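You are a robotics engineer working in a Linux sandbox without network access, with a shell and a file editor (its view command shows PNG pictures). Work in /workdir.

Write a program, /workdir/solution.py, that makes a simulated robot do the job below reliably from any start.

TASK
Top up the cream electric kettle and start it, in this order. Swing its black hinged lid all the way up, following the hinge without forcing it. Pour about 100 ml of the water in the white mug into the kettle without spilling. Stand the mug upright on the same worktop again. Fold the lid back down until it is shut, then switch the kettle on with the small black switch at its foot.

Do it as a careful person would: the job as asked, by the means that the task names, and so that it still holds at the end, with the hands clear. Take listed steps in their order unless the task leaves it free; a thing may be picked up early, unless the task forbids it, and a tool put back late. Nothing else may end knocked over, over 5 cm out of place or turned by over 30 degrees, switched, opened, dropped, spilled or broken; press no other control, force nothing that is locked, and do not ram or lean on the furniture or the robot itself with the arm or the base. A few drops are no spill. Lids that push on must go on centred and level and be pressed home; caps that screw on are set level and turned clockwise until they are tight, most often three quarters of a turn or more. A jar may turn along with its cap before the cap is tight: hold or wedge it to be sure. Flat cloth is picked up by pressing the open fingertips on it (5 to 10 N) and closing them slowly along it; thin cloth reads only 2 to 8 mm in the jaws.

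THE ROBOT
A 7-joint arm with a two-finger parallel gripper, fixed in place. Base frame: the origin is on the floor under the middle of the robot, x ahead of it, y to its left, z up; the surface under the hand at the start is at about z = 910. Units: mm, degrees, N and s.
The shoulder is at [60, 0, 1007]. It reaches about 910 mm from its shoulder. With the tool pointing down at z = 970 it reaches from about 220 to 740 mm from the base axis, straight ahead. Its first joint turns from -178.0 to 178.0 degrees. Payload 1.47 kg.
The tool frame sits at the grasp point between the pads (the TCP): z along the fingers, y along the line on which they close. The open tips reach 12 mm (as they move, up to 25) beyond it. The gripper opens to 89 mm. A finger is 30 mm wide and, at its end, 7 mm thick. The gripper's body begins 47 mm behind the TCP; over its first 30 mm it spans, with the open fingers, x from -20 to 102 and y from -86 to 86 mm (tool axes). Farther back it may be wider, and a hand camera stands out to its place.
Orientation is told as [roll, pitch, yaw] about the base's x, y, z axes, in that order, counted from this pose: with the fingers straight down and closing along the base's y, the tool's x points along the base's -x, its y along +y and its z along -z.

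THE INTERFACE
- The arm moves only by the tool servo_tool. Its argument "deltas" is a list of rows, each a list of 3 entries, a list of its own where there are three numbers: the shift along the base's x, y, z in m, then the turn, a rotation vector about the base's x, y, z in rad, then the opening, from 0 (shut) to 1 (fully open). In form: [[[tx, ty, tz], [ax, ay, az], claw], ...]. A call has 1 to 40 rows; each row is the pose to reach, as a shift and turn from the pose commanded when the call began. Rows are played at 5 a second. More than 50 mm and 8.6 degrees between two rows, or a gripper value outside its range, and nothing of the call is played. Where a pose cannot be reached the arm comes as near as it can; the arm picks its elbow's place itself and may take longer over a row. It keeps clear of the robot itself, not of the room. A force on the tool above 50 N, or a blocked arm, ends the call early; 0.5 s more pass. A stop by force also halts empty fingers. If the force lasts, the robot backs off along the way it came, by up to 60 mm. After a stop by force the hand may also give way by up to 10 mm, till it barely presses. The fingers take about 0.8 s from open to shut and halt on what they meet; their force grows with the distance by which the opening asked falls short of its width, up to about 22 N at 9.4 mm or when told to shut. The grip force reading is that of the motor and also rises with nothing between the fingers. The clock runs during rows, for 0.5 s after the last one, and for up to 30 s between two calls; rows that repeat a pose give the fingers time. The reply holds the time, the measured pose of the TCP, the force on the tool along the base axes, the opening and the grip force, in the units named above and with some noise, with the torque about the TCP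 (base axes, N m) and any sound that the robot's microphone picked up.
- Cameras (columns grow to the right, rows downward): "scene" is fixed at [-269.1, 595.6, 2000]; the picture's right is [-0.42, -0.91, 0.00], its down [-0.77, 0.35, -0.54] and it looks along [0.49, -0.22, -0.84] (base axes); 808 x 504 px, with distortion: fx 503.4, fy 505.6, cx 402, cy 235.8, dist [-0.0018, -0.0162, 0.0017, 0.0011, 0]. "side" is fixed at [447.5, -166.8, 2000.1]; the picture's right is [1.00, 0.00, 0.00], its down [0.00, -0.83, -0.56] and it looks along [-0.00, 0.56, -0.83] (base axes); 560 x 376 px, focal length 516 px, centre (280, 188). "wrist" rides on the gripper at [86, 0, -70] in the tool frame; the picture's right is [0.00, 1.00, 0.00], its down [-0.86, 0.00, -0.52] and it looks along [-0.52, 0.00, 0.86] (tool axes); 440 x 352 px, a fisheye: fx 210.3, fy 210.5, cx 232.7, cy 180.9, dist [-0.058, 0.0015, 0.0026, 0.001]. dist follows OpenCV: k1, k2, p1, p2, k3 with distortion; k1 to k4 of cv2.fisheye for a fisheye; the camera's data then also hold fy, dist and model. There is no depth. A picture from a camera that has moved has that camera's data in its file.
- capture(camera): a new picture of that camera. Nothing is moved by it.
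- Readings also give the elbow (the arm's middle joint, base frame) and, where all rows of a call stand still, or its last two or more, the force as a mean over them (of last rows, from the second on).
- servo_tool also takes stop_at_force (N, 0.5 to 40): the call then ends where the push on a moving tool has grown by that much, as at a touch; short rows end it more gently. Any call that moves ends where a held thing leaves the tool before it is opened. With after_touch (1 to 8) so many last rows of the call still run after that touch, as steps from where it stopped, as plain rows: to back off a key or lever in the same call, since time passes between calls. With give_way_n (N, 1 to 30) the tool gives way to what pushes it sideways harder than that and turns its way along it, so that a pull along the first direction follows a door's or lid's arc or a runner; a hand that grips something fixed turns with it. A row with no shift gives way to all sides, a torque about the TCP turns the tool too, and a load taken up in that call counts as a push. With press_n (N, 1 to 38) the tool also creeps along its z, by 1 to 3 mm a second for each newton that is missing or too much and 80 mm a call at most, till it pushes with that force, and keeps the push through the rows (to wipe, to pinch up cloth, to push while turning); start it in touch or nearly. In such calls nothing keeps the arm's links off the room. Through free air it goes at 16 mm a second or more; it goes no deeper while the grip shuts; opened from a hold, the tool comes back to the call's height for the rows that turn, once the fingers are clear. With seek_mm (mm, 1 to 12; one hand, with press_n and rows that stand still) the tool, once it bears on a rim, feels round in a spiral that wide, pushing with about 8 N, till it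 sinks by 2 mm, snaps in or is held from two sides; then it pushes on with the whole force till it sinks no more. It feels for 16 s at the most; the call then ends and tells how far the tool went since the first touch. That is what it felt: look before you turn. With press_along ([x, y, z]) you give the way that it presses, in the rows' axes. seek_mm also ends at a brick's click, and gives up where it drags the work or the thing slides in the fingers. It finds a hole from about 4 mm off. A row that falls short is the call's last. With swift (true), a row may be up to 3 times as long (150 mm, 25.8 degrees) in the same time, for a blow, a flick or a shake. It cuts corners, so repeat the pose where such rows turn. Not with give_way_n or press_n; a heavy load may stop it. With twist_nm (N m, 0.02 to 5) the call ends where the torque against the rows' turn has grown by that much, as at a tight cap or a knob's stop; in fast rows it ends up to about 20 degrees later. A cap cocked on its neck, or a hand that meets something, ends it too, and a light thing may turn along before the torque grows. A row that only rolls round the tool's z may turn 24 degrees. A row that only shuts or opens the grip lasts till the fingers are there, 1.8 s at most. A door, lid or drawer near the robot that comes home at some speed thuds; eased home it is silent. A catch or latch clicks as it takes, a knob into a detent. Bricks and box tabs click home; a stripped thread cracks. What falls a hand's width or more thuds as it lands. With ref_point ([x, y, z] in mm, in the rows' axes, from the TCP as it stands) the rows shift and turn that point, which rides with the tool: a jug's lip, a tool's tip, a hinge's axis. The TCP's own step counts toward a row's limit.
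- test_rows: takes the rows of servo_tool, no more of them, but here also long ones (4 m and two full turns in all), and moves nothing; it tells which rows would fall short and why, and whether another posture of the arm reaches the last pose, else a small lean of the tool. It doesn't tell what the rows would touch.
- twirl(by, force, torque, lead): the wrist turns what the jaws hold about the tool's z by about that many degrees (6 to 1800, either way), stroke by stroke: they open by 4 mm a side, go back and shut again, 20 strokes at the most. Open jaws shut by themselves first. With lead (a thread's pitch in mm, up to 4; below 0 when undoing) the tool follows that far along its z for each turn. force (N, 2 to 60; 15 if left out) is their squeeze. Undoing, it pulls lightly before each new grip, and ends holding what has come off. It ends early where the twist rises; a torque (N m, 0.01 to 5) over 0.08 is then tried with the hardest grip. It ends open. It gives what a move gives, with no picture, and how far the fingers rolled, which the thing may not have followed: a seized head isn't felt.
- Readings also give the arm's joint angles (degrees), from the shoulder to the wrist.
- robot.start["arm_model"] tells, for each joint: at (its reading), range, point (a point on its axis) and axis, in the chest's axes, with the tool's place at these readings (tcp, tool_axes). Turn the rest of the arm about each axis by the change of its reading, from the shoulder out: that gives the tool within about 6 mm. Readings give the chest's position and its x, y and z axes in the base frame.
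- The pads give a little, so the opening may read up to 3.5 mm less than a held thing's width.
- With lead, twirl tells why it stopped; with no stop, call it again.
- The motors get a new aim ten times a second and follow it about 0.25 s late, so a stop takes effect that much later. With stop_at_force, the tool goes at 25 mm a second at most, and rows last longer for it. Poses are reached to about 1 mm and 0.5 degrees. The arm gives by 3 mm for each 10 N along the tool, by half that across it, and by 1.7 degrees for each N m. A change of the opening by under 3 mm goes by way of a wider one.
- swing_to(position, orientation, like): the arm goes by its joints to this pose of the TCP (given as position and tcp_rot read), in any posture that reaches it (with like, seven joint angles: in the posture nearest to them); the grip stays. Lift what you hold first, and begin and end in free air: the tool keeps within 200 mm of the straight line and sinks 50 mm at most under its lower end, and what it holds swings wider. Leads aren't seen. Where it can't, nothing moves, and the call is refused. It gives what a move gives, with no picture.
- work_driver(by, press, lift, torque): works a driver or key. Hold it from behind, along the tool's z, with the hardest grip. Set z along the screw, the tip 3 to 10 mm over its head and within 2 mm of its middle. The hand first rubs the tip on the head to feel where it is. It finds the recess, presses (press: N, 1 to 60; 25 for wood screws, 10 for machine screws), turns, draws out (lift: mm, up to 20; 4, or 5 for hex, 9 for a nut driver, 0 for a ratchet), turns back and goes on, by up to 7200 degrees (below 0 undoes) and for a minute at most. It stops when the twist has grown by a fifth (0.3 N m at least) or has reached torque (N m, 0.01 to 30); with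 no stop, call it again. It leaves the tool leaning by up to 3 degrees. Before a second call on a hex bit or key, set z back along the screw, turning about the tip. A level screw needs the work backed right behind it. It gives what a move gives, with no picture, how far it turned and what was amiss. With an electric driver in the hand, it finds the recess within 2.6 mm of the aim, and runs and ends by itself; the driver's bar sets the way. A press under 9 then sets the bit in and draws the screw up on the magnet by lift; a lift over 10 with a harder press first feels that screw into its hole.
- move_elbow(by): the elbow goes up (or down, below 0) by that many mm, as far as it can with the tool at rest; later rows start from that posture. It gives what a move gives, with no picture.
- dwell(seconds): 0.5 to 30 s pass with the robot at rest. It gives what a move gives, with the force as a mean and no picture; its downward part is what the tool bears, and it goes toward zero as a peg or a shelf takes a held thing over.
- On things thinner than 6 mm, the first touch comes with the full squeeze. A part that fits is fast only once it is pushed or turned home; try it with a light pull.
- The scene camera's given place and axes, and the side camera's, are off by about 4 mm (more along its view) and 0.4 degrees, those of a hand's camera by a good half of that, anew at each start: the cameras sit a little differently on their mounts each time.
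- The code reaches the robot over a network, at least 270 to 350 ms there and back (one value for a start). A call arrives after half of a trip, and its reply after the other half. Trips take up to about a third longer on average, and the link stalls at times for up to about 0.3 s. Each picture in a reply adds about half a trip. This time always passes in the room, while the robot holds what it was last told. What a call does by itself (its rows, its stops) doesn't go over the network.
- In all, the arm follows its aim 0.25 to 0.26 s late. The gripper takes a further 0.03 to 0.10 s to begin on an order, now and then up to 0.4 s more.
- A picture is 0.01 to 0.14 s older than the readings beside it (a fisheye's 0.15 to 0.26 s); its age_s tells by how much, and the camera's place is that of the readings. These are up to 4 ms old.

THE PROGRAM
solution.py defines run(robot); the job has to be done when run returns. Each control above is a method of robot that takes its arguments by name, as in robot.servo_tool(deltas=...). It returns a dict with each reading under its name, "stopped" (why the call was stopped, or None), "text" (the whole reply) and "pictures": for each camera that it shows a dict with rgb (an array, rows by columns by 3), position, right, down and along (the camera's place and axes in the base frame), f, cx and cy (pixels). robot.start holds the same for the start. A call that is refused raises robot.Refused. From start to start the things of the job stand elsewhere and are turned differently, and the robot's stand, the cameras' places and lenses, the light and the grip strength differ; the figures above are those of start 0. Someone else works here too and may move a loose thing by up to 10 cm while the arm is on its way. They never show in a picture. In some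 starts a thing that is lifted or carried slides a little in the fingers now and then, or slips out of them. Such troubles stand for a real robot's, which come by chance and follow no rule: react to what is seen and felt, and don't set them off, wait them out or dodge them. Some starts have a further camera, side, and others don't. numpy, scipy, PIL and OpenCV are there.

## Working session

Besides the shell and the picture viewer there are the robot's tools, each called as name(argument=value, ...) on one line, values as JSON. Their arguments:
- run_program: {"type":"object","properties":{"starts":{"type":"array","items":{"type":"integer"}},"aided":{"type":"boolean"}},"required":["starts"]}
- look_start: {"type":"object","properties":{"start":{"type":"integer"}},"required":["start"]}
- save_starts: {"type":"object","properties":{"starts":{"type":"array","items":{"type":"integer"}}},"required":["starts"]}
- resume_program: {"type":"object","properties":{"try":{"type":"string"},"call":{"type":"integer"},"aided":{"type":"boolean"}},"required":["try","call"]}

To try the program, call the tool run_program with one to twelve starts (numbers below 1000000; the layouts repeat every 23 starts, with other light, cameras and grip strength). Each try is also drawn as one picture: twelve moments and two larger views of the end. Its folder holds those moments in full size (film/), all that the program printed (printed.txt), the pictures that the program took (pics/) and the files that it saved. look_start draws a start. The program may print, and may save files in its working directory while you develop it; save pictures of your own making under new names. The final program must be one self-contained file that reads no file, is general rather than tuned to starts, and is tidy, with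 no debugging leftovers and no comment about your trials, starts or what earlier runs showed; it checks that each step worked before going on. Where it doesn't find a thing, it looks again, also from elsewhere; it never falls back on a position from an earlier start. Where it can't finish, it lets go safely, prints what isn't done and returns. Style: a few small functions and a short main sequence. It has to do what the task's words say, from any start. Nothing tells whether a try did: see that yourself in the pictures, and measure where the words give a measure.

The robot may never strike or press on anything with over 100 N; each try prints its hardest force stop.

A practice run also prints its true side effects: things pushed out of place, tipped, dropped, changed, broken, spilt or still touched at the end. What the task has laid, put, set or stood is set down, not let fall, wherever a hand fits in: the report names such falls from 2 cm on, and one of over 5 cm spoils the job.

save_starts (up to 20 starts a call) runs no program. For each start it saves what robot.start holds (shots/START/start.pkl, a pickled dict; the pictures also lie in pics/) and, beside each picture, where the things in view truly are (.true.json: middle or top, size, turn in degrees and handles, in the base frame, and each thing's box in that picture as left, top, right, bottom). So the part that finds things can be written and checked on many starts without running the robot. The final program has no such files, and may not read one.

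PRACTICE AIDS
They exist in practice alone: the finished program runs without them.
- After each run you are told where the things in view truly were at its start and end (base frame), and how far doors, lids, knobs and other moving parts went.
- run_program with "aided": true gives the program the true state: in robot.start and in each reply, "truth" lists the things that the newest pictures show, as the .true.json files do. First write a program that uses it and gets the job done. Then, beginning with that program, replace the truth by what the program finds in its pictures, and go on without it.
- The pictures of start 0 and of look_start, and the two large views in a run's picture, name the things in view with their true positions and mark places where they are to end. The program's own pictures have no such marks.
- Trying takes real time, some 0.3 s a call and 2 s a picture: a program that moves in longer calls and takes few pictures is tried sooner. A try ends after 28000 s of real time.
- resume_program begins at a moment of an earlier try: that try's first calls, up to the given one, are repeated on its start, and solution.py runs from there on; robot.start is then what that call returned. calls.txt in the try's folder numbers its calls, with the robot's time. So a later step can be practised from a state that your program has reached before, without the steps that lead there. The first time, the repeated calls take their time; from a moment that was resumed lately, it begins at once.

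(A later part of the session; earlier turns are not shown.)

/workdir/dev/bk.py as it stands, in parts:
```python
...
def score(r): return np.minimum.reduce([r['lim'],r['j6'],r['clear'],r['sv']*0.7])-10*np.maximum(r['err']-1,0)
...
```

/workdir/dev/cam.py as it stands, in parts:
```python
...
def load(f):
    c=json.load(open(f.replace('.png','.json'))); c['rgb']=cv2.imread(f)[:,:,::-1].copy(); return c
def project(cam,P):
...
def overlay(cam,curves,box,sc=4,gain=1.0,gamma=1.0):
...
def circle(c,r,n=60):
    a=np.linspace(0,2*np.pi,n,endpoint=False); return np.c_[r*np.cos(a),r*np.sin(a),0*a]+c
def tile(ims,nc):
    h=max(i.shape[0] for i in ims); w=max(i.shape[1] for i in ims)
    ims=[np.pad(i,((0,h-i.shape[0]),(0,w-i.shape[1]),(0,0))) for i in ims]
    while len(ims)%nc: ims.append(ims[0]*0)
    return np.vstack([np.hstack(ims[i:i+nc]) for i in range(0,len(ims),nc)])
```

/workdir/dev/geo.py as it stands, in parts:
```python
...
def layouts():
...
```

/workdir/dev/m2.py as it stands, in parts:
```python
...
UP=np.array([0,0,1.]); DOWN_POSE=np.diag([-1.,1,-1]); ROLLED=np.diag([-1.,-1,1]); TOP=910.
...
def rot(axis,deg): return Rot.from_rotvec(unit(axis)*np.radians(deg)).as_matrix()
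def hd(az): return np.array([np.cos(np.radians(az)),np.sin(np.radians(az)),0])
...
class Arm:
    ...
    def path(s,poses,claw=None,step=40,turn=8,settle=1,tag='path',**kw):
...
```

View /workdir/dev/v.png

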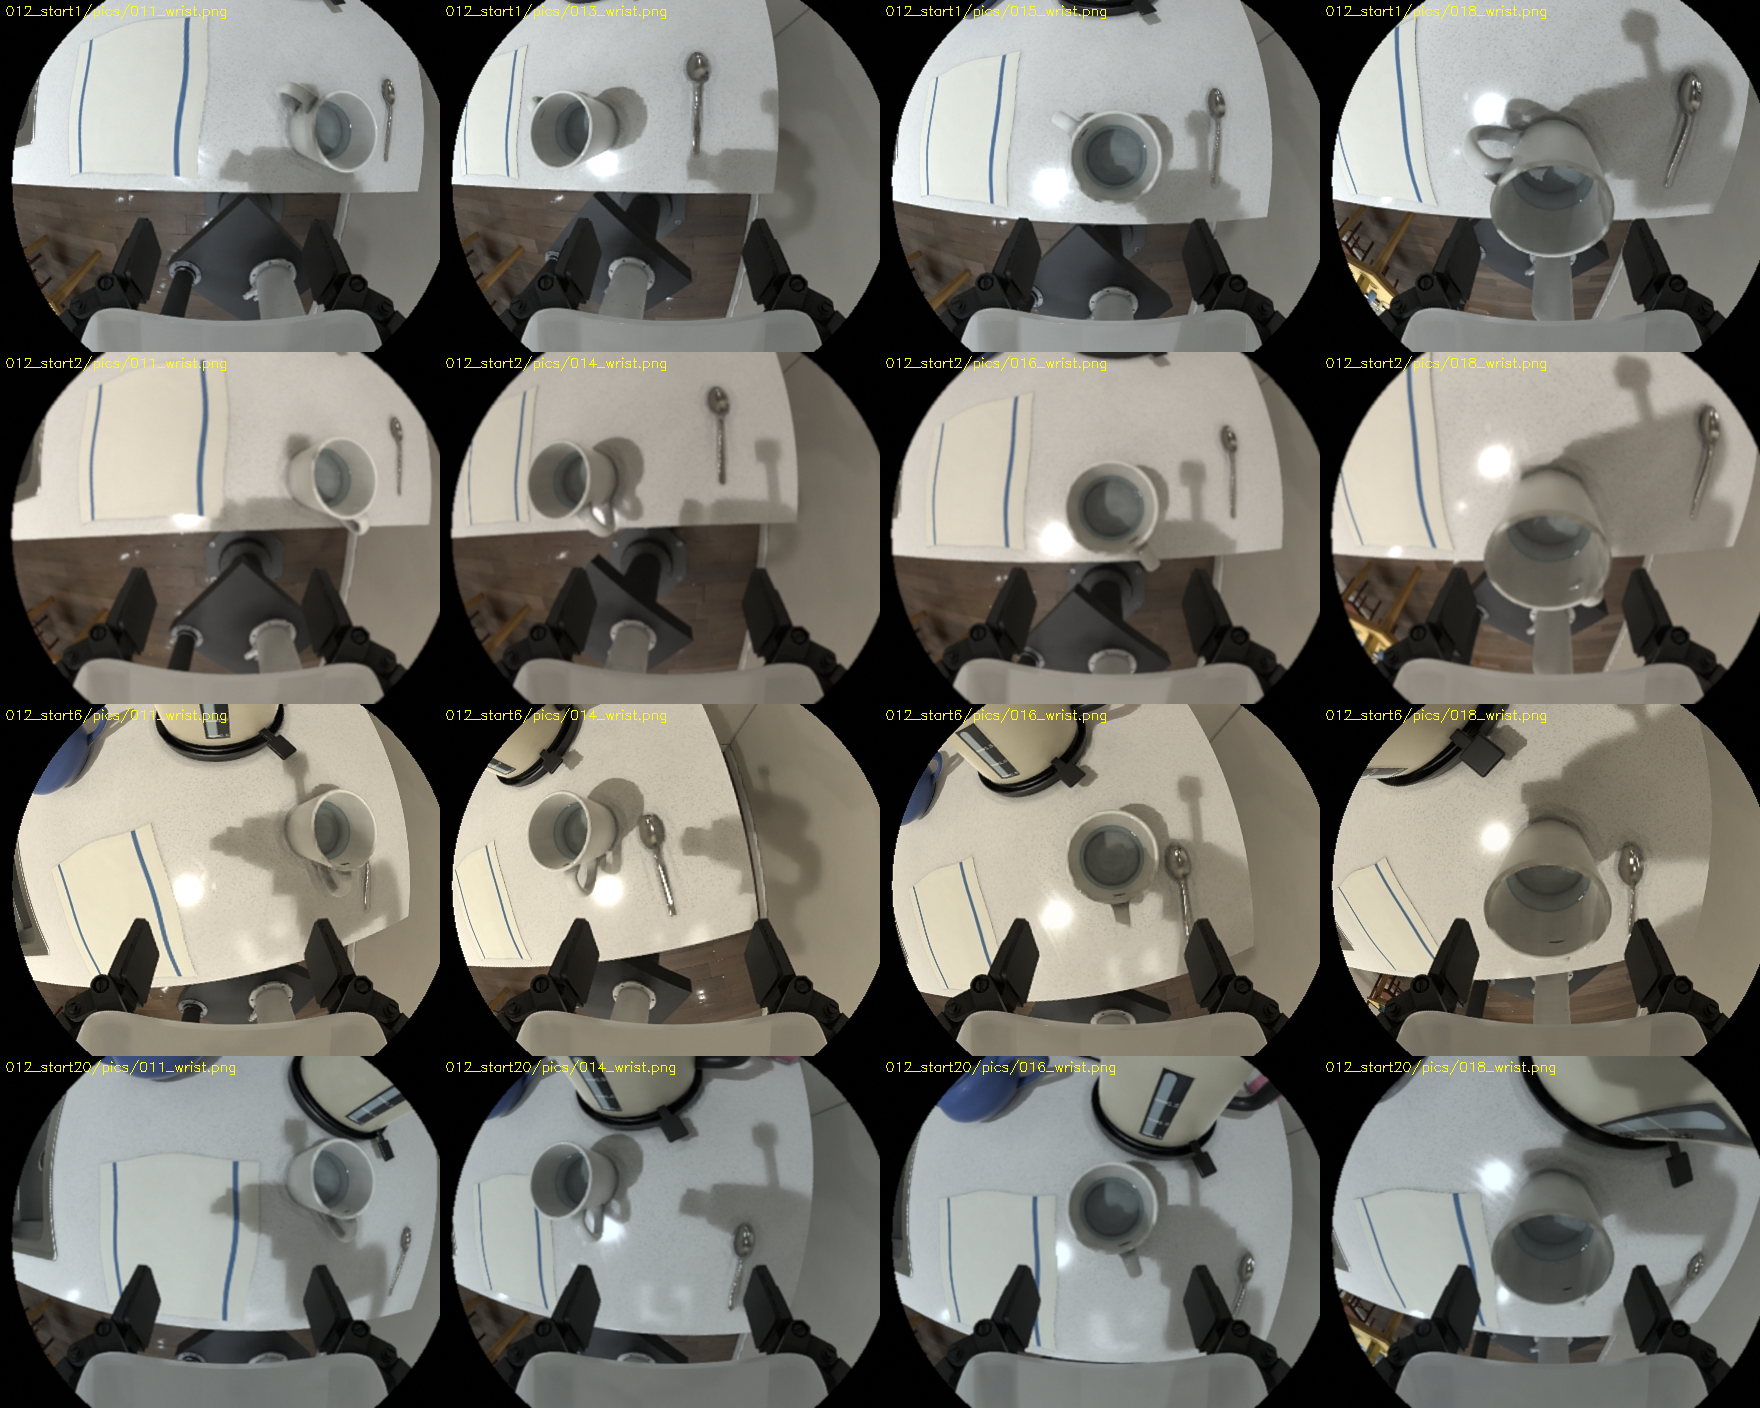

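```bash
cd /workdir; cat > dev/data.py <<'E'
import sys; sys.path.insert(0,'/workdir/dev')
import glob,json,re,numpy as np,cv2
from cam import *
from geo import layouts,hd,rot,UP,unit
LAY=layouts()
def runs(n='012'):
    out=[]
    for d in sorted(glob.glob(f'/workdir/runs/{n}_start*'),key=lambda s:int(s.split('start')[-1])):
        s=int(d.split('start')[-1]); out.append((s,LAY[s%23],[load(f) for f in sorted(glob.glob(d+'/pics/*wrist.png'))]))
    return out
def toolframe(c):
    # tool axes from the nominal mount
    Bc=np.array([c['right'],c['down'],c['along']]); a=np.radians(31)
    Bt=np.array([[0,1,0],[-np.cos(a),0,-np.sin(a)],[-np.sin(a),0,np.cos(a)]]); R=Bc.T@Bt
    return np.array(c['position'])-R@[86,0,-70],R
E
cat > dev/a1.py <<'E'
from data import *
import pickle
from scipy.spatial.transform import Rotation as Rot
for s in range(0,8):
    st=pickle.load(open(f'shots/{s}/start.pkl','rb')); c=st['pictures']['wrist']
    R=Rot.from_euler('xyz',st['tcp_rot'],degrees=True).as_matrix()@np.diag([-1.,1,-1])
    print(s,(R.T@(np.array(c['position'])-st['position'])).round(1),(R.T@c['along']).round(3),(R.T@c['right']).round(3),c['f'],c['cx'],c['cy'],st['gripper_width'])
ims=[]
for s,L,V in runs()[:6]:
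    c=V[1]; p,R=toolframe(c)
    cur=[]
    for sg in(-1,1):
        y=sg*44.4
        P=np.array([[15,y,z] for z in np.arange(-24,13,3)]+[[x,y,12] for x in np.arange(-15,16,3)]+[[-15,y,z] for z in np.arange(-24,13,3)]+[[15,y+sg*7,z] for z in np.arange(-24,13,3)])
        cur.append(p+P@R.T)
    ims.append(np.hstack([overlay(c,cur,(95,200,175,300),5,1.5,0.6),overlay(c,cur,(290,200,370,300),5,1.5,0.6)]))
cv2.imwrite('dev/v.png',tile(ims,2))
E
python dev/a1.py
```

```text
0 [ 85.1  -0.2 -70. ] [-0.52 -0.    0.85] [0. 1. 0.] 210.3 232.7 180.9 88.8
1 [ 85.1  -0.3 -70.1] [-0.52  0.    0.86] [-0.  1. -0.] 210.3 232.7 180.9 88.6
2 [ 86.5   0.2 -70. ] [-0.52 -0.    0.86] [-0.  1.  0.] 210.3 232.7 180.9 88.8
3 [ 85.1   0.3 -70. ] [-0.52 -0.    0.86] [-0.  1.  0.] 210.3 232.7 180.9 88.5
4 [ 85.2  -0.3 -70.4] [-0.52 -0.    0.86] [-0.  1.  0.] 210.3 232.7 180.9 89.0
5 [ 86.3   0.2 -70.3] [-0.52  0.    0.86] [0. 1. 0.] 210.3 232.7 180.9 88.6
6 [ 86.    0.4 -70.1] [-0.52 -0.    0.86] [-0.  1.  0.] 210.3 232.7 180.9 88.9
7 [ 86.    0.3 -70.1] [-0.52  0.    0.86] [0. 1. 0.] 210.3 232.7 180.9 88.9
```

View /workdir/dev/v.png

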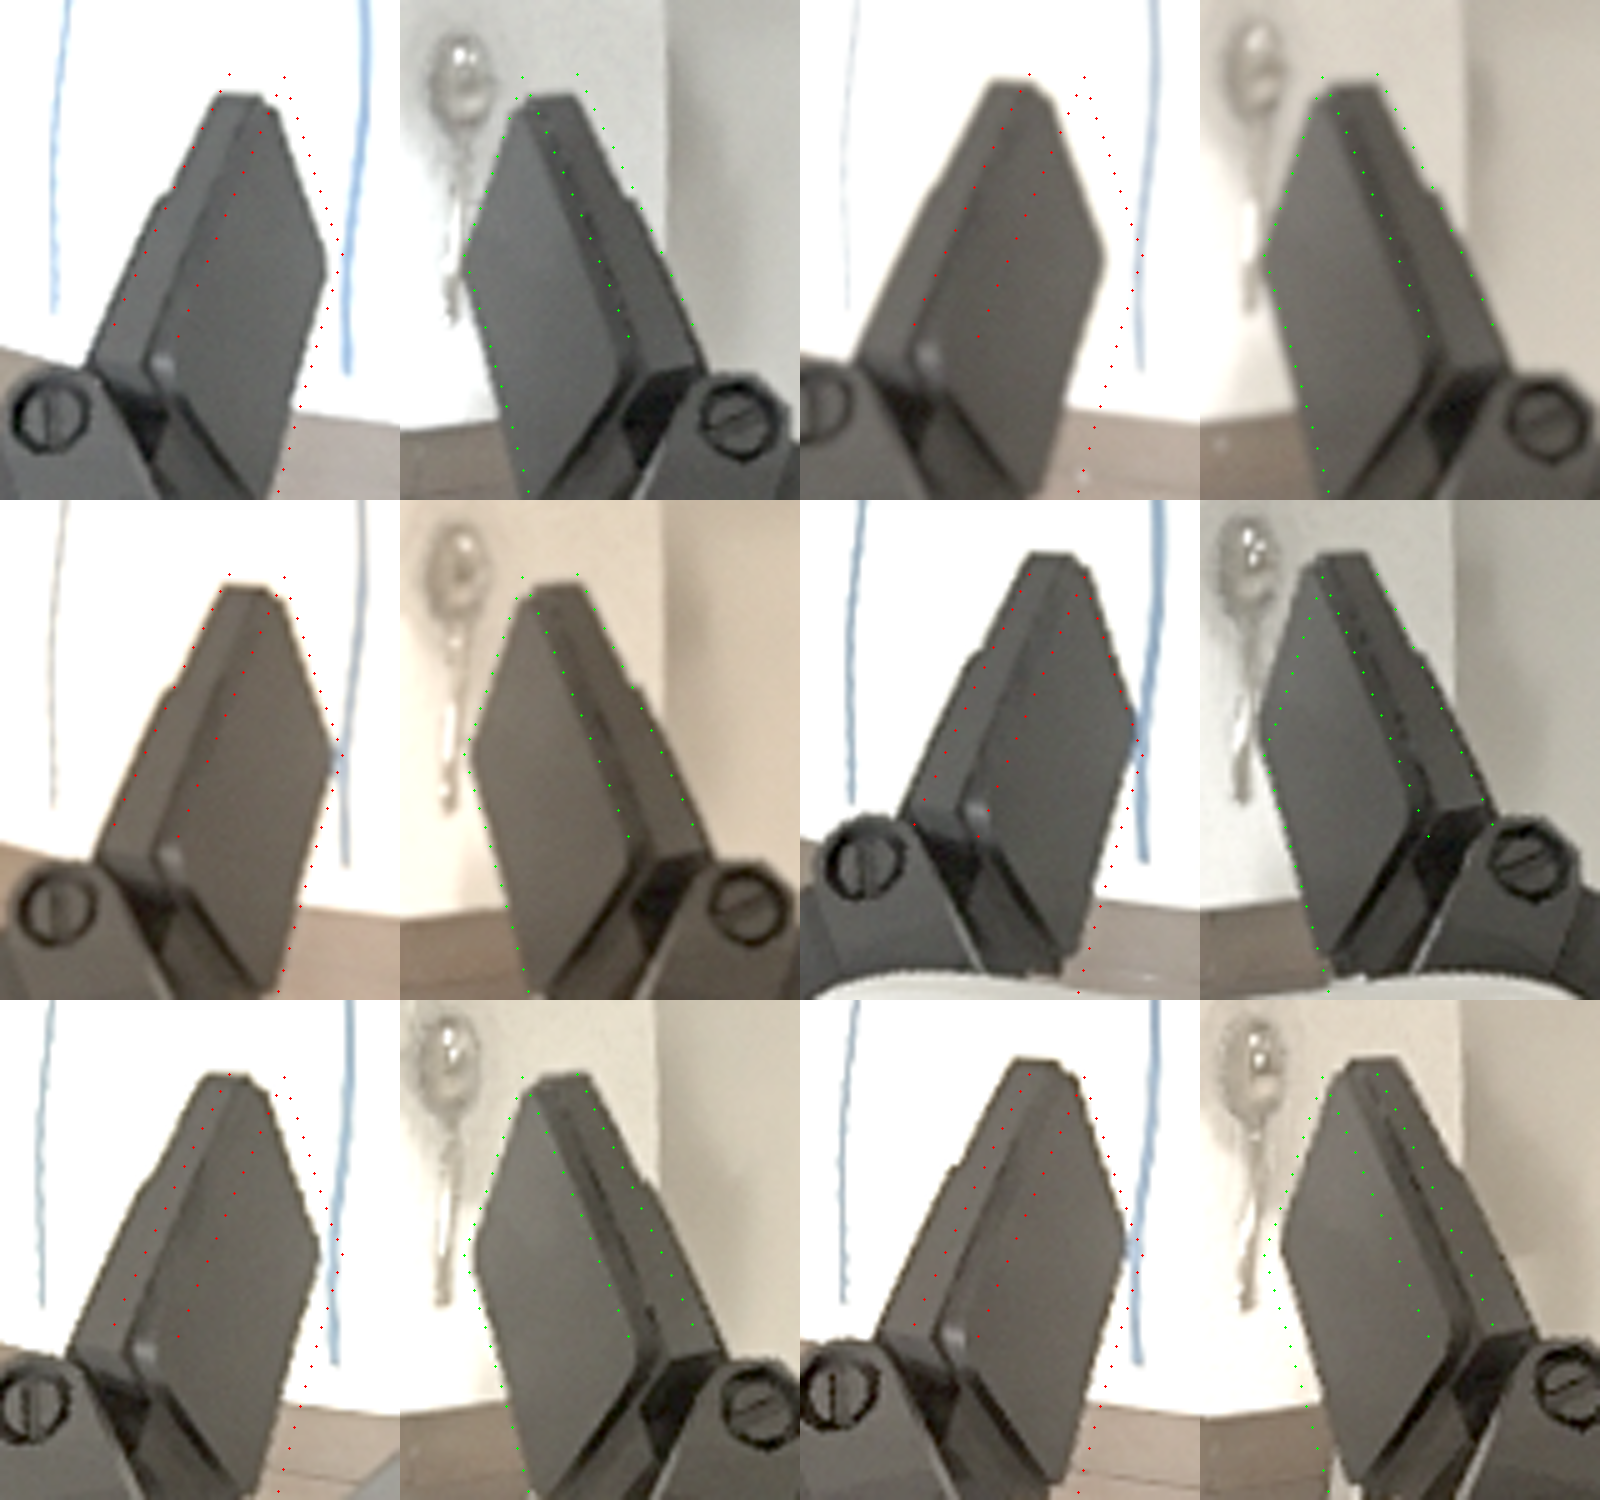

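```bash
cd /workdir; cat > dev/vis0.py <<'E'
from data import *
from scipy.ndimage import map_coordinates
from scipy.optimize import minimize
def grey(c,s): return cv2.GaussianBlur(c['rgb'].astype(np.float32).mean(2),(0,0),s)
def samp(im,uv): return map_coordinates(im,[uv[...,1],uv[...,0]],order=1,mode='nearest')
def fingers(w=88.8):
    P=[];N=[]
    for s in(-1,1):
        h=w/2
        for t in np.linspace(0,1,8):
            P+=[[11-23*t,s*h,11.5],[-15,s*h,8-20*t],[15,s*(h+7),10-12*t],[15,s*(h+2.5+3.5*t),12]]
            N+=[[0,-s,0],[0,-s,0],[0,s,0],[.6,0,.8]]
    return np.array(P,float),np.array(N,float)
def calib(c,verbose=False):
    p,R=toolframe(c); P,N=fingers(); P=p+P@R.T; N=N@R.T; B=np.array([c['right'],c['down'],c['along']])
    d=np.zeros(3)
    for s,g in((3,2),(1.5,1),(0.7,0.6)):
        im=grey(c,s)
        f=lambda d:-(samp(im,project(c,P+g*N-d@B))-samp(im,project(c,P-g*N-d@B))).mean()
        r=minimize(f,d,method='Nelder-Mead',options=dict(initial_simplex=d+np.vstack([np.zeros(3),np.eye(3)*g]),xatol=.03,fatol=1e9)); d=r.x
    return d,-r.fun
def fixed(c,d):
    c=dict(c); c['position']=np.array(c['position'])+d@np.array([c['right'],c['down'],c['along']]); return c
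if __name__=='__main__':
    D=[]
    for s,L,V in runs():
        d,sc=calib(V[1]); D.append(d); print(s,d.round(2),round(sc,1),[calib(v)[0].round(1) for v in V[3:6]])
    print(np.mean(D,0),np.std(D,0))
    ims=[]
    for s,(K,ky,M,h),V in [runs()[i] for i in(0,4)]:
        d,_=calib(V[1]); RK=rot(UP,ky)
        cur=[circle([0,0,215],57.5),circle([0,0,0],89),circle([0,0,22],78),np.array([[60,0,197],[122,0,190],[130,0,70],[70,0,50]]),circle([-13.5,0,243],11.7,20)]
        cur=[K+c@RK.T for c in cur]
        ims+=[overlay(fixed(V[1],d),cur,(170,30,320,175),5,1.3,.7),overlay(fixed(V[2],d),cur,(120,60,370,242),4,1.3,.7)]
    cv2.imwrite('dev/v.png',tile(ims,2))
E
python dev/vis0.py
```

```text
1 [ 1.05 -1.4   0.95] 81.2 [array([ 1. , -1.4,  0.6]), array([ 1.1, -1.5,  0.8]), array([ 1. , -1.4,  0.7])]
2 [2.61 0.39 4.73] 63.4 [array([2.7, 0.4, 4.1]), array([2.5, 0.4, 4.6]), array([2.4, 2.8, 2.5])]
3 [ 0.14 -0.52  1.24] 74.5 [array([ 0.1, -0.2,  0.8]), array([ 0.1, -0.6,  1.1]), array([ 0.1, -0.6,  1.1])]
4 [ 0.79  2.42 -1.87] 72.7 [array([ 2.3,  1.6, -6.9]), array([ 0.8,  2.7, -3.1]), array([ 0.8,  2.7, -3.1])]
6 [0.93 1.18 4.23] 91.0 [array([1. , 1.2, 4.1]), array([0.8, 1.1, 4.4]), array([0.9, 1.2, 4.2])]
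8 [-0.13  2.69  4.11] 92.5 [array([-0.2,  2.7,  4.2]), array([-0.1,  2.7,  4.2]), array([-0.2,  2.7,  4.2])]
9 [ 1.09 -1.27  0.35] 81.4 [array([ 0.8, -1.3,  0.2]), array([ 1.1, -1.3,  0.2]), array([ 1. , -1.3, -0.2])]
14 [0.16 2.09 4.35] 74.9 [array([0.2, 2. , 3.8]), array([0.1, 2. , 3.9]), array([0.1, 2. , 4. ])]
20 [0.78 3.81 1.03] 64.2 [array([0.8, 3.8, 0.9]), array([0.8, 3.8, 1. ]), array([0.8, 3.8, 0.9])]
22 [1.49 0.17 4.75] 78.3 [array([1.5, 0.1, 5. ]), array([1.5, 0.1, 4.8]), array([1.5, 0.1, 4.6])]
26 [-1.06  2.9   1.33] 75.4 [array([-1. ,  2.9,  0.5]), array([-1. ,  3.1,  0.2]), array([-1.1,  3.1,  0. ])]
32 [-1.47  0.53  4.08] 70.0 [array([-1.6,  0.5,  4.2]), array([-1.5,  0.5,  4.1]), array([-1.5,  0.5,  4.3])]
[0.53 1.08 2.44] [1.06 1.63 2.1 ]
```

View /workdir/dev/v.png

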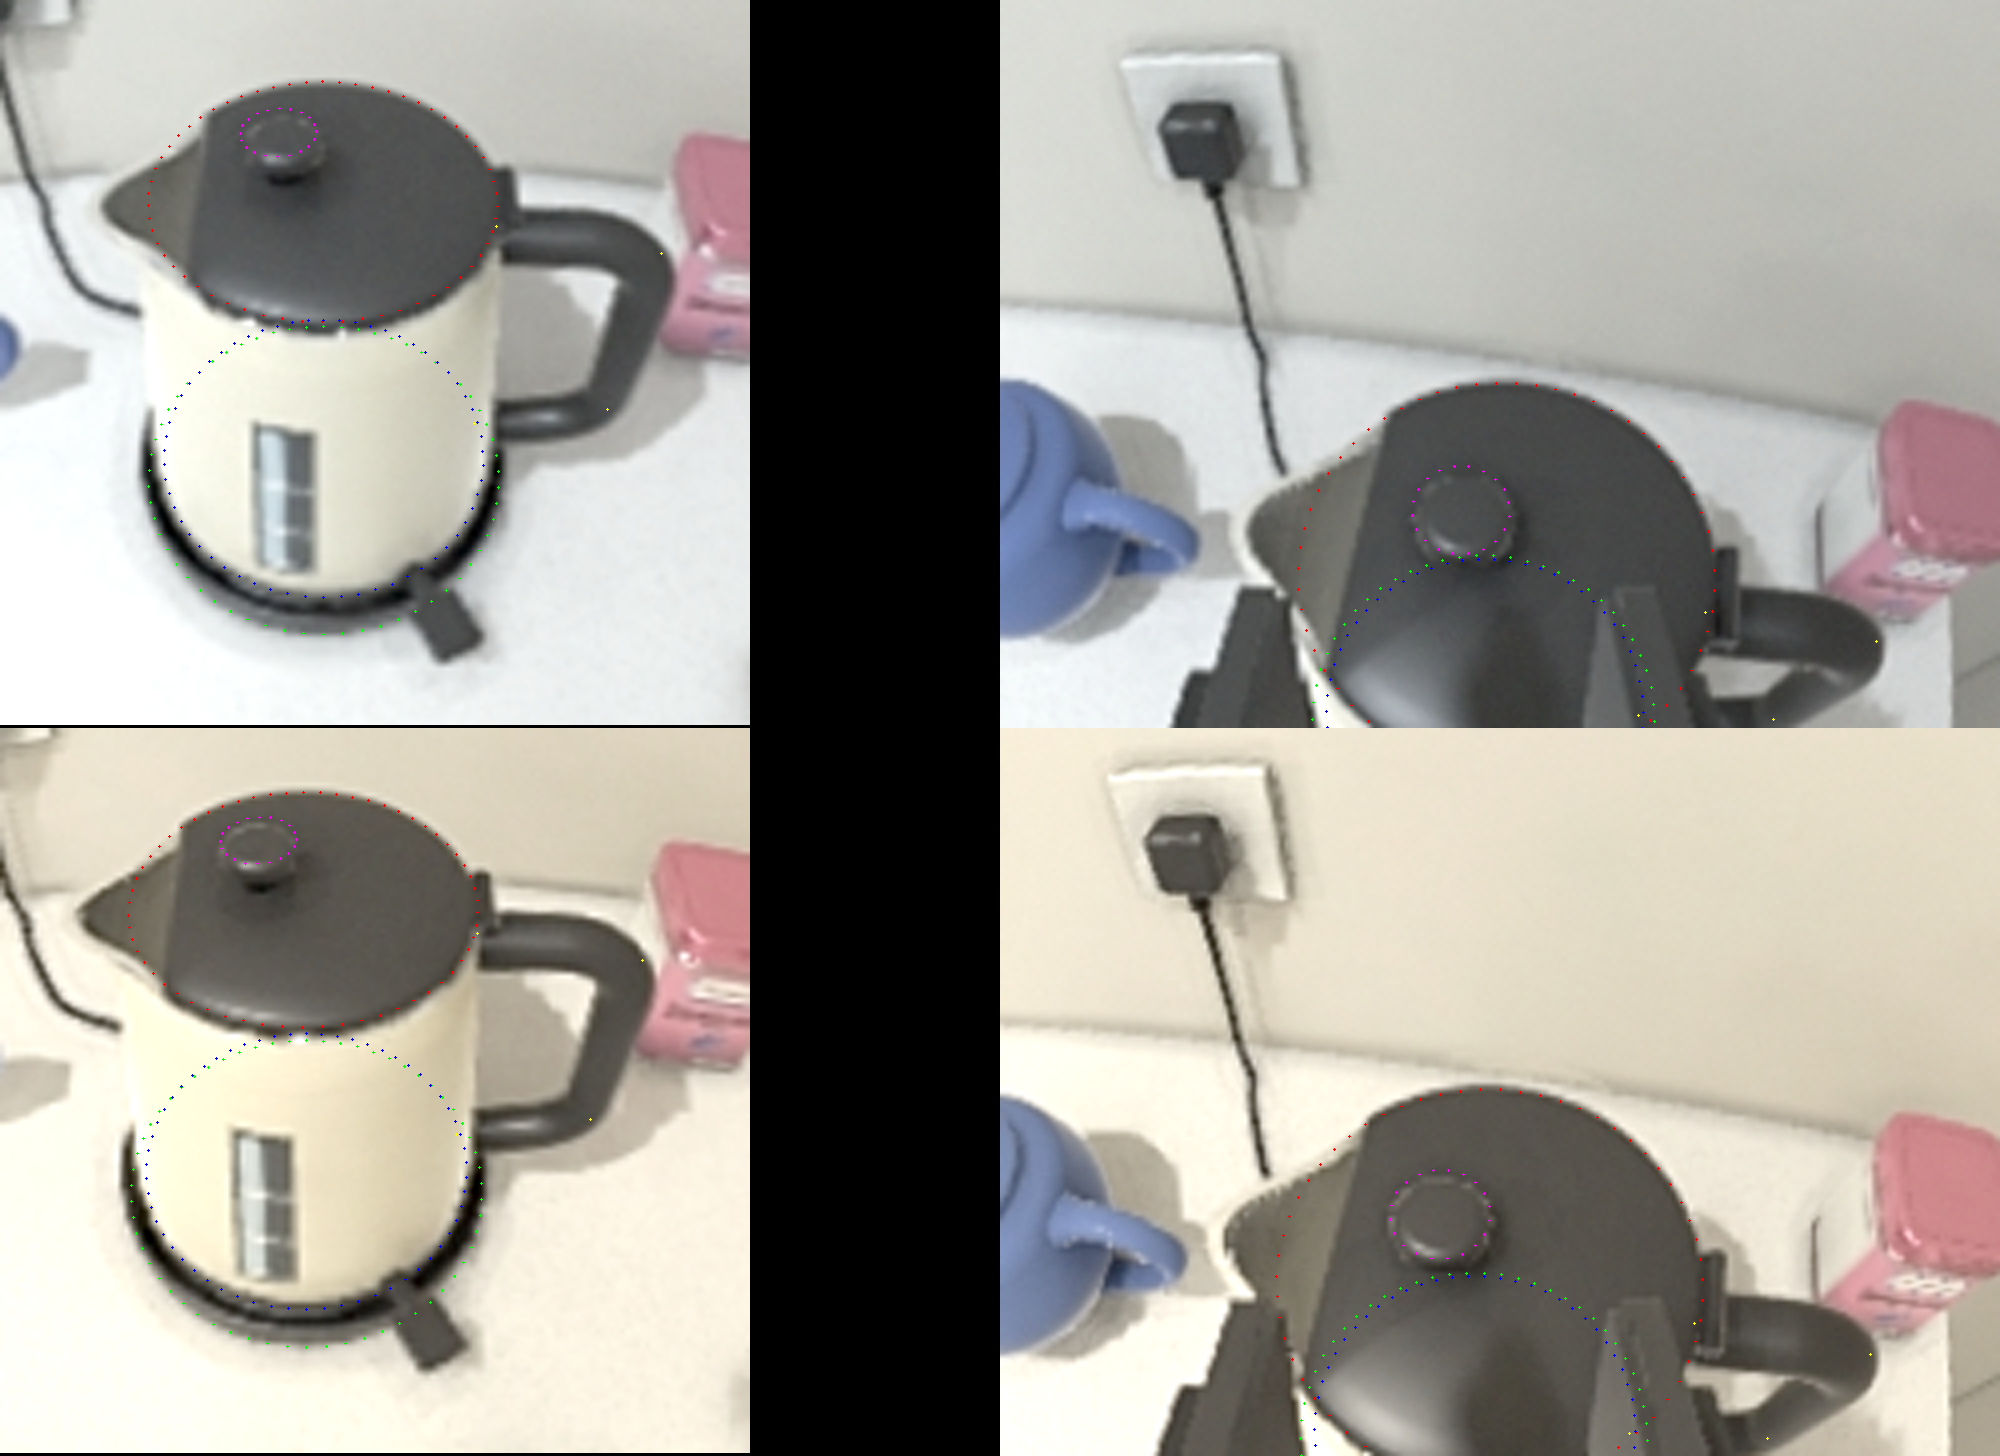

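```bash
cd /workdir; cat > dev/vis.py <<'E'
import itertools
import cv2, numpy as np
from scipy.ndimage import map_coordinates
UP=np.array([0,0,1.]); TOP=910.
class View:
    def __init__(s,shot,shift=np.zeros(3)):
        s.shot=shot; s.axes=np.array([shot['right'],shot['down'],shot['along']]); s.eye=shot['position']+shift@s.axes
        s.rgb=np.asarray(shot['rgb'],np.float32); s.grey=cv2.GaussianBlur(s.rgb.mean(2),(0,0),0.7)
    def pixels(s,P):
        x,y,z=np.moveaxis((P-s.eye)@s.axes.T,-1,0); k=s.shot.get('dist',[0]*5); z=np.maximum(z,1)
        if s.shot.get('model')=='fisheye':
            r=np.hypot(x,y)+1e-9; t=np.arctan2(r,z); sc=t*np.polyval([*k[::-1],1],t*t)/r; x,y=x*sc,y*sc
        else:
            x,y=x/z,y/z; r=np.minimum(x*x+y*y,2); sc=np.polyval([k[4],k[1],k[0],1],r)
            x,y=x*sc+2*k[2]*x*y+k[3]*(r+2*x*x),y*sc+k[2]*(r+2*y*y)+2*k[3]*x*y
        return s.shot.get('fy',s.shot['f'])*y+s.shot['cy'],s.shot['f']*x+s.shot['cx']
    def read(s,P,im=None): return map_coordinates(s.grey if im is None else im,s.pixels(P),order=1,mode='nearest')
    def steps(s,outline,gap):
        a,b,r=outline; P=(a+b)/2; n=np.cross(b-a,s.eye-P); n/=np.linalg.norm(n,axis=-1,keepdims=True)
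        return s.read(P+(r+gap)*n)-s.read(P+(r-gap)*n)
def arc(r,z,a0,a1,n):
    a=np.radians(np.linspace(a0,a1,n+1)); return np.column_stack([r*np.cos(a),r*np.sin(a),0*a+z])
def line(pts,n):
    pts=np.array(pts,float); d=np.r_[0,np.cumsum(np.linalg.norm(np.diff(pts,axis=0),axis=1))]
    return np.column_stack([np.interp(np.linspace(0,d[-1],n+1),d,c) for c in pts.T])
def outline(*curves):
    return (np.vstack([c[:-1] for c,r in curves]),np.vstack([c[1:] for c,r in curves]),np.vstack([np.full((len(c)-1,1),r) for c,r in curves]))
def placed(P,poses):
    x,y,z,yaw=np.moveaxis(np.asarray(poses,float)[...,None,:],-1,0); c,s=np.cos(np.radians(yaw)),np.sin(np.radians(yaw))
    return np.stack([x+c*P[:,0]-s*P[:,1],y+s*P[:,0]+c*P[:,1],z+P[:,2]+0*c],-1)
def at(o,poses): return placed(o[0],poses),placed(o[1],poses),o[2]
def refine(score,guess,step,rounds=7):
    step=np.array(step,float); offs=np.array(list(itertools.product(*[(-2,-1,0,1,2) if s else (0,) for s in step])))
    for i in range(rounds):
        size=0.6**i; poses=guess+offs*step*size; v=score(poses,size); guess=poses[v.argmax()]
    return guess,v.max()
E
cat > dev/a2.py <<'E'
from data import *
from vis import *
from vis0 import calib
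from scipy.optimize import minimize
import pickle,os
if not os.path.exists('dev/cache.pkl'):
    R=[(s,L,V,calib(V[1])[0]) for s,L,V in runs()]; pickle.dump(R,open('dev/cache.pkl','wb'))
R=pickle.load(open('dev/cache.pkl','rb'))
VS=[(np.r_[L[0],L[1]],[View(v,d-[0,0.3,1.5]) for v in V]) for s,L,V,d in R]
def sw(p): return line([[p[0],-p[2],p[3]],[p[1],-p[2],p[3]],[p[1],p[2],p[3]],[p[0],p[2],p[3]]],12)@rot(UP,p[4]).T
def hnd(p):
    c=line([[76,0,p[0]],[p[1],0,p[2]],[p[3],0,p[4]],[p[5],0,p[6]],[p[7],0,p[8]],[88,0,p[9]]],20); return [(c,p[10]),(c[::-1],p[10])]
parts={'lidfar':(lambda p:[(arc(p[0],p[1],25,130,14),2)],[55.5,214],(1,2)),
'lidnear':(lambda p:[(arc(p[0],p[1],-130,-25,14),2)],[55.5,214],(1,6,4,5)),
'spout':(lambda p:[(line([[p[0],p[1],p[3]],[p[2],p[4],p[3]]],6),0),(line([[p[2],-p[4],p[3]],[p[0],-p[1],p[3]]],6),0)],[-45,30,-72,212,6],(1,2)),
'base':(lambda p:[(arc(p[0],p[1],-180,-75,14),p[2]),(arc(p[0],p[1],-45,-5,6),p[2])],[82,7,7],(1,4,5)),
'foot':(lambda p:[(arc(p[0],p[1],-10,-50,6),0),(arc(p[0],p[1],-70,-170,14),0)],[79,22],(1,4,5)),
'switch':(lambda p:[(sw(p),2)],[104,122,9,40,-60],(1,4,5)),
'handle':(hnd,[190,105,188,120,165,122,70,112,55,50,10],(1,2))}
for k,(f,p0,vi) in parts.items():
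    p=np.array(p0,float)
    for g in(4,1.8):
        def sc(p):
            o=outline(*f(p)); return -np.mean([V[i].steps(at(o,T),g).mean() for T,V in VS for i in vi])
        r=minimize(sc,p,method='Powell',options=dict(xtol=.05,ftol=1e-3,direc=np.eye(len(p))),bounds=[(x-20,x+20) if abs(x)>12 else (x-5,x+5) for x in p0]) if 0 else minimize(sc,p,method='Nelder-Mead',options=dict(initial_simplex=p+np.vstack([np.zeros(len(p)),np.eye(len(p))*g]),xatol=.05,fatol=.01,maxfev=2000)); p=r.x
    print(k,p.round(1),round(-r.fun,1))
E
time python dev/a2.py
```

```text
lidfar [ 56.6 215.3] 73.8
lidnear [ 55.6 210.1] 18.5
spout [-72.9   7.  -73.  211.9   6.9] 80.3
base [57.2 12.3 33.7] 42.0
foot [79.1 33.2] 43.9
switch [115.7 123.1  11.   36.1 -59.8] 51.1
handle [196.7 110.8 194.8 121.4 171.2 124.6  93.2 119.7  68.1  57.8  10.8] 40.2
real	1m2.986s
user	1m1.541s
sys	0m0.562s
```

```bash
cd /workdir; cat > dev/a3.py <<'E'
from data import *
from vis import *
import pickle
R=pickle.load(open('dev/cache.pkl','rb'))
def draw(v,o,box,sc,gamma=.7,gain=1.3):
    x0,y0,x1,y1=box; im=(255*np.clip(gain*v.rgb[y0:y1,x0:x1,::-1]/255.,0,1)**gamma).astype(np.uint8); im=cv2.resize(im,None,fx=sc,fy=sc,interpolation=cv2.INTER_CUBIC)
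    a,b,r=o; P=(a+b)/2; n=np.cross(b-a,v.eye-P); n/=np.linalg.norm(n,axis=-1,keepdims=True)
    for y,x in zip(*v.pixels(P+r*n)):
        if abs(x)+abs(y)<1e4: cv2.circle(im,(int(round((x-x0+.5)*sc-.5)),int(round((y-y0+.5)*sc-.5))),2,(0,0,255),-1)
    return im
def kettle():
    h=line([[76,0,197],[104,0,196],[118,0,187],[122,0,170],[124,0,80],[116,0,62],[92,0,57]],20)
    sw=line([[102,-11,38],[123,-11,38],[123,11,38],[102,11,38]],12)@rot(UP,-60).T
    return outline((arc(56.3,214.5,25,130,14),2),(arc(56.3,213,-130,-25,14),2),(line([[-45,30,212],[-73,5,212]],5),0),(line([[-73,-5,212],[-45,-30,212]],5),0),
      (arc(84,8,-180,-75,12),7),(arc(84,8,-45,-5,5),7),(arc(77,29,-10,-50,5),0),(arc(77,29,-70,-170,12),0),(sw,2),(h,10.5),(h[::-1],10.5))
if __name__=='__main__':
    ims=[]
    for i in(4,8):
        s,L,V,d=R[i]; T=np.r_[L[0],L[1]]; o=at(kettle(),T); W=[View(v,d-[0,.3,1.5]) for v in V]
        ims+=[draw(W[1],o,(170,30,320,170),5),draw(W[2],o,(160,130,350,305),4),draw(W[5],o,(100,0,300,130) ,3)]
    cv2.imwrite('dev/v.png',tile(ims,3))
E
python dev/a3.py
```

```text
(no output)
```

View /workdir/dev/v.png

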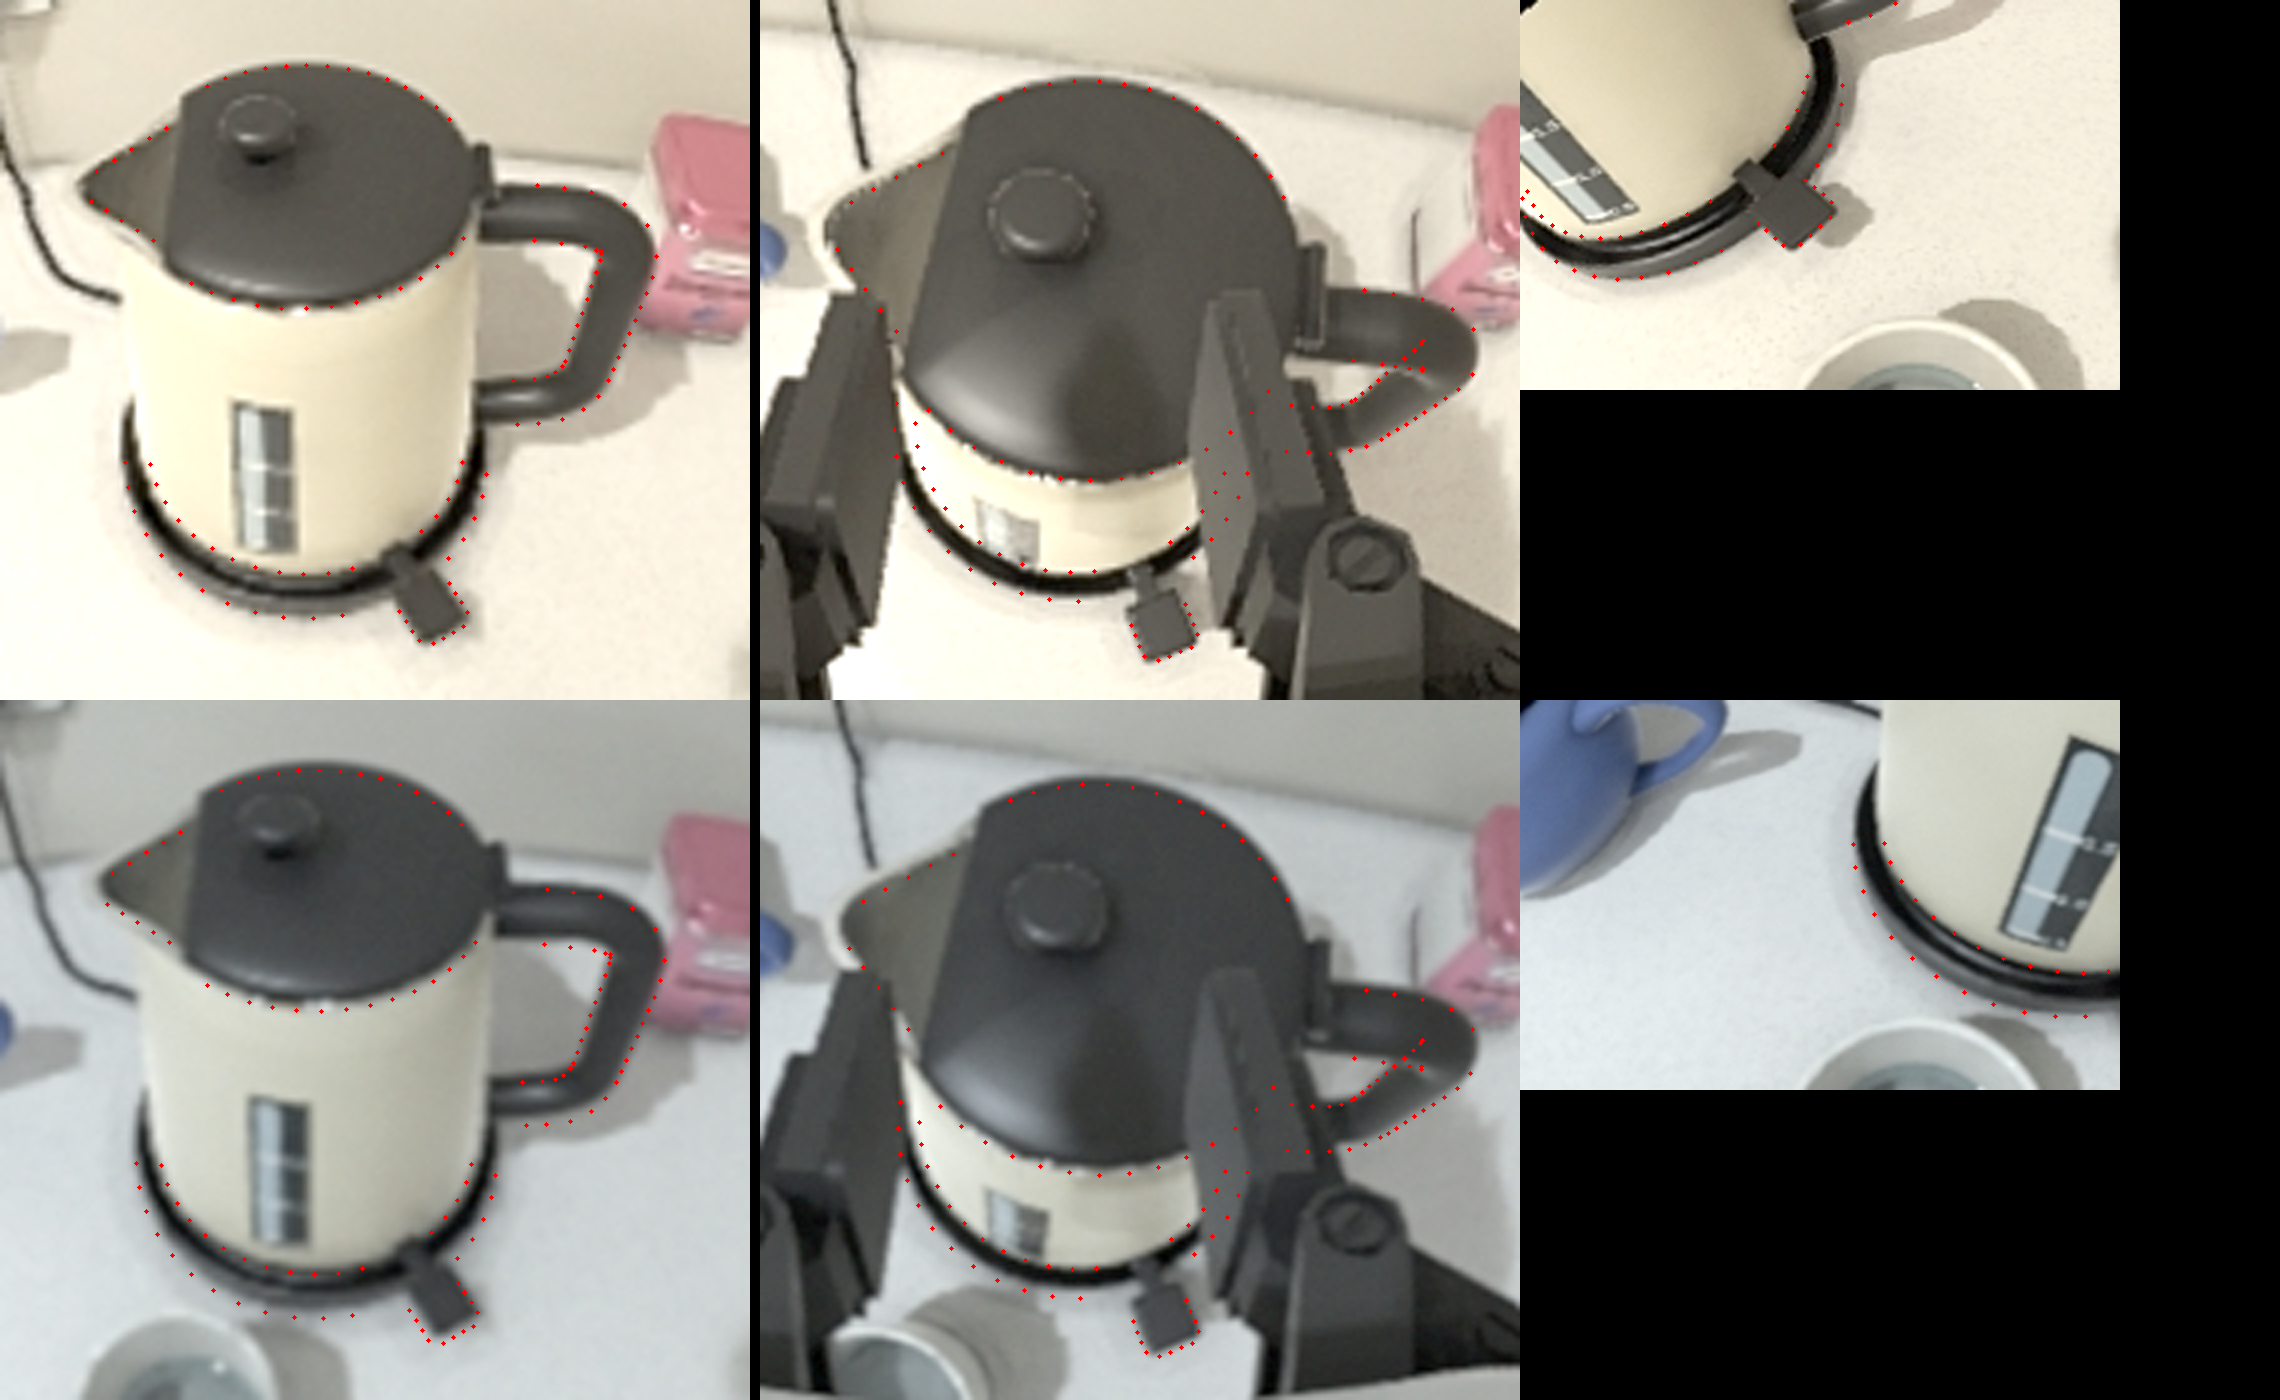

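```bash
cd /workdir; sed -i 's/arc(84,8,/arc(83,8,/g; s/arc(77,29,/arc(79.5,33,/g' dev/a3.py; cat > dev/a4.py <<'E'
from a3 import *
import time
np.set_printoptions(precision=1,suppress=True,linewidth=170)
KO=kettle(); rng=np.random.default_rng(0)
E={}
for s,L,V,d in R:
    T=np.r_[L[0],L[1]]; row=[]
    for name,vi,zs,dd in(('hub',[1],4,1),('pre',[2],4,1),('both',[1,2],4,1),('hubZ',[1],0,1),('bothZ',[1,2],0,1),('both-nocal',[1,2],4,0)):
        W=[View(V[i],(d-[0,.3,1.5])*dd) for i in vi]; t=time.time()
        g=T+rng.normal(size=4)*[5,5,0,4]
        p,sc=refine(lambda P,size:sum(v.steps(at(KO,P),1.2+6*size).mean(-1) for v in W)/len(W),g,[5,5,zs,4],8)
        e=p-T; e[:3]=rot(UP,L[1]).T@e[:3]; E.setdefault(name,[]).append(e); row.append(e)
    p0,R0=toolframe(V[1]); 
    print(s,*row[:3],'hub pose err',(p0-(L[0]-260*hd(L[1]+90)+370*UP)),round(time.time()-t,2))
for k,e in E.items(): print(k,np.mean(e,0),np.std(e,0))
E
python dev/a4.py
```

```text
1 [-0.2 -1.7  1.3 -0.1] [-0.5 -1.1  2.3 -0.2] [-0.5 -1.1  1.5 -0.2] hub pose err [ 0.1  1.1 -1. ] 1.13
2 [-0.6 -0.9  1.1  0.2] [-1.5 -0.4  2.2 -0.2] [-1.  -0.5  1.2 -0. ] hub pose err [-2.1 -0.6 -1.6] 1.08
3 [-0.2 -0.2  0.9  0.2] [-0.4  0.4  1.5 -0. ] [-0.4  0.3  0.8  0. ] hub pose err [ 0.8 -0.7 -0.6] 1.14
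4 [-1.3 -1.   0.5 -0. ] [-0.8 -0.2  1.9  0. ] [-1.1 -0.   0.4 -0.1] hub pose err [ 0.7 -0.4  0.4] 0.81
6 [-1.5 -1.   1.6  0. ] [-1.1 -0.5  2.5 -0.1] [-1.3 -0.4  1.7 -0. ] hub pose err [-0.7 -3.1 -0.9] 1.19
8 [-2.2 -1.6  0.8  0. ] [-2.  -1.3  2.3 -0.1] [-2.  -1.2  1.  -0.1] hub pose err [-0.6 -2.2 -1.3] 0.99
9 [-1.2 -1.2  1.9  0.1] [-1.1 -0.2  2.1 -0.1] [-1.1 -0.2  1.5 -0. ] hub pose err [ 0.2 -0.9  0.9] 0.83
14 [-0.5  0.2  0.8  0.2] [-0.3  0.6  2.3  0.1] [-0.4  0.5  1.2  0.2] hub pose err [-0.9 -0.4 -1.5] 1.46
20 [0.1 1.8 2.2 0.3] [-0.6  1.4  2.4 -0.1] [-0.4  1.2  2.8  0.2] hub pose err [-2.6  0.3 -0. ] 1.24
22 [-0.8 -1.3  0.2  0. ] [-0.2 -0.3  2.2 -0. ] [-0.4 -0.1  0.4 -0.1] hub pose err [-1.6 -0.5 -0.2] 1.5
26 [-1.7 -2.2 -0.   0.2] [-0.9 -0.8  2.2 -0.1] [-1.  -0.7  0.3 -0. ] hub pose err [-1.3  0.1 -0.6] 1.24
32 [ 0.3 -1.7  0.8 -0.2] [-0.3 -1.2  2.1 -0.3] [ 0.  -1.2  1.1 -0.3] hub pose err [ 0.6 -3.  -1.5] 1.21
hub [-0.8 -0.9  1.   0.1] [0.7 1.  0.6 0.1]
pre [-0.8 -0.3  2.2 -0.1] [0.5 0.8 0.3 0.1]
both [-0.8 -0.3  1.2 -0. ] [0.5 0.7 0.7 0.1]
hubZ [-0.7 -0.2  0.   0. ] [0.8 1.3 0.  0.1]
bothZ [-0.7  0.1  0.  -0.1] [0.5 0.9 0.  0.1]
both-nocal [-1.4 -0.1  2.5 -0.1] [1.2 2.2 2.6 0.1]
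```

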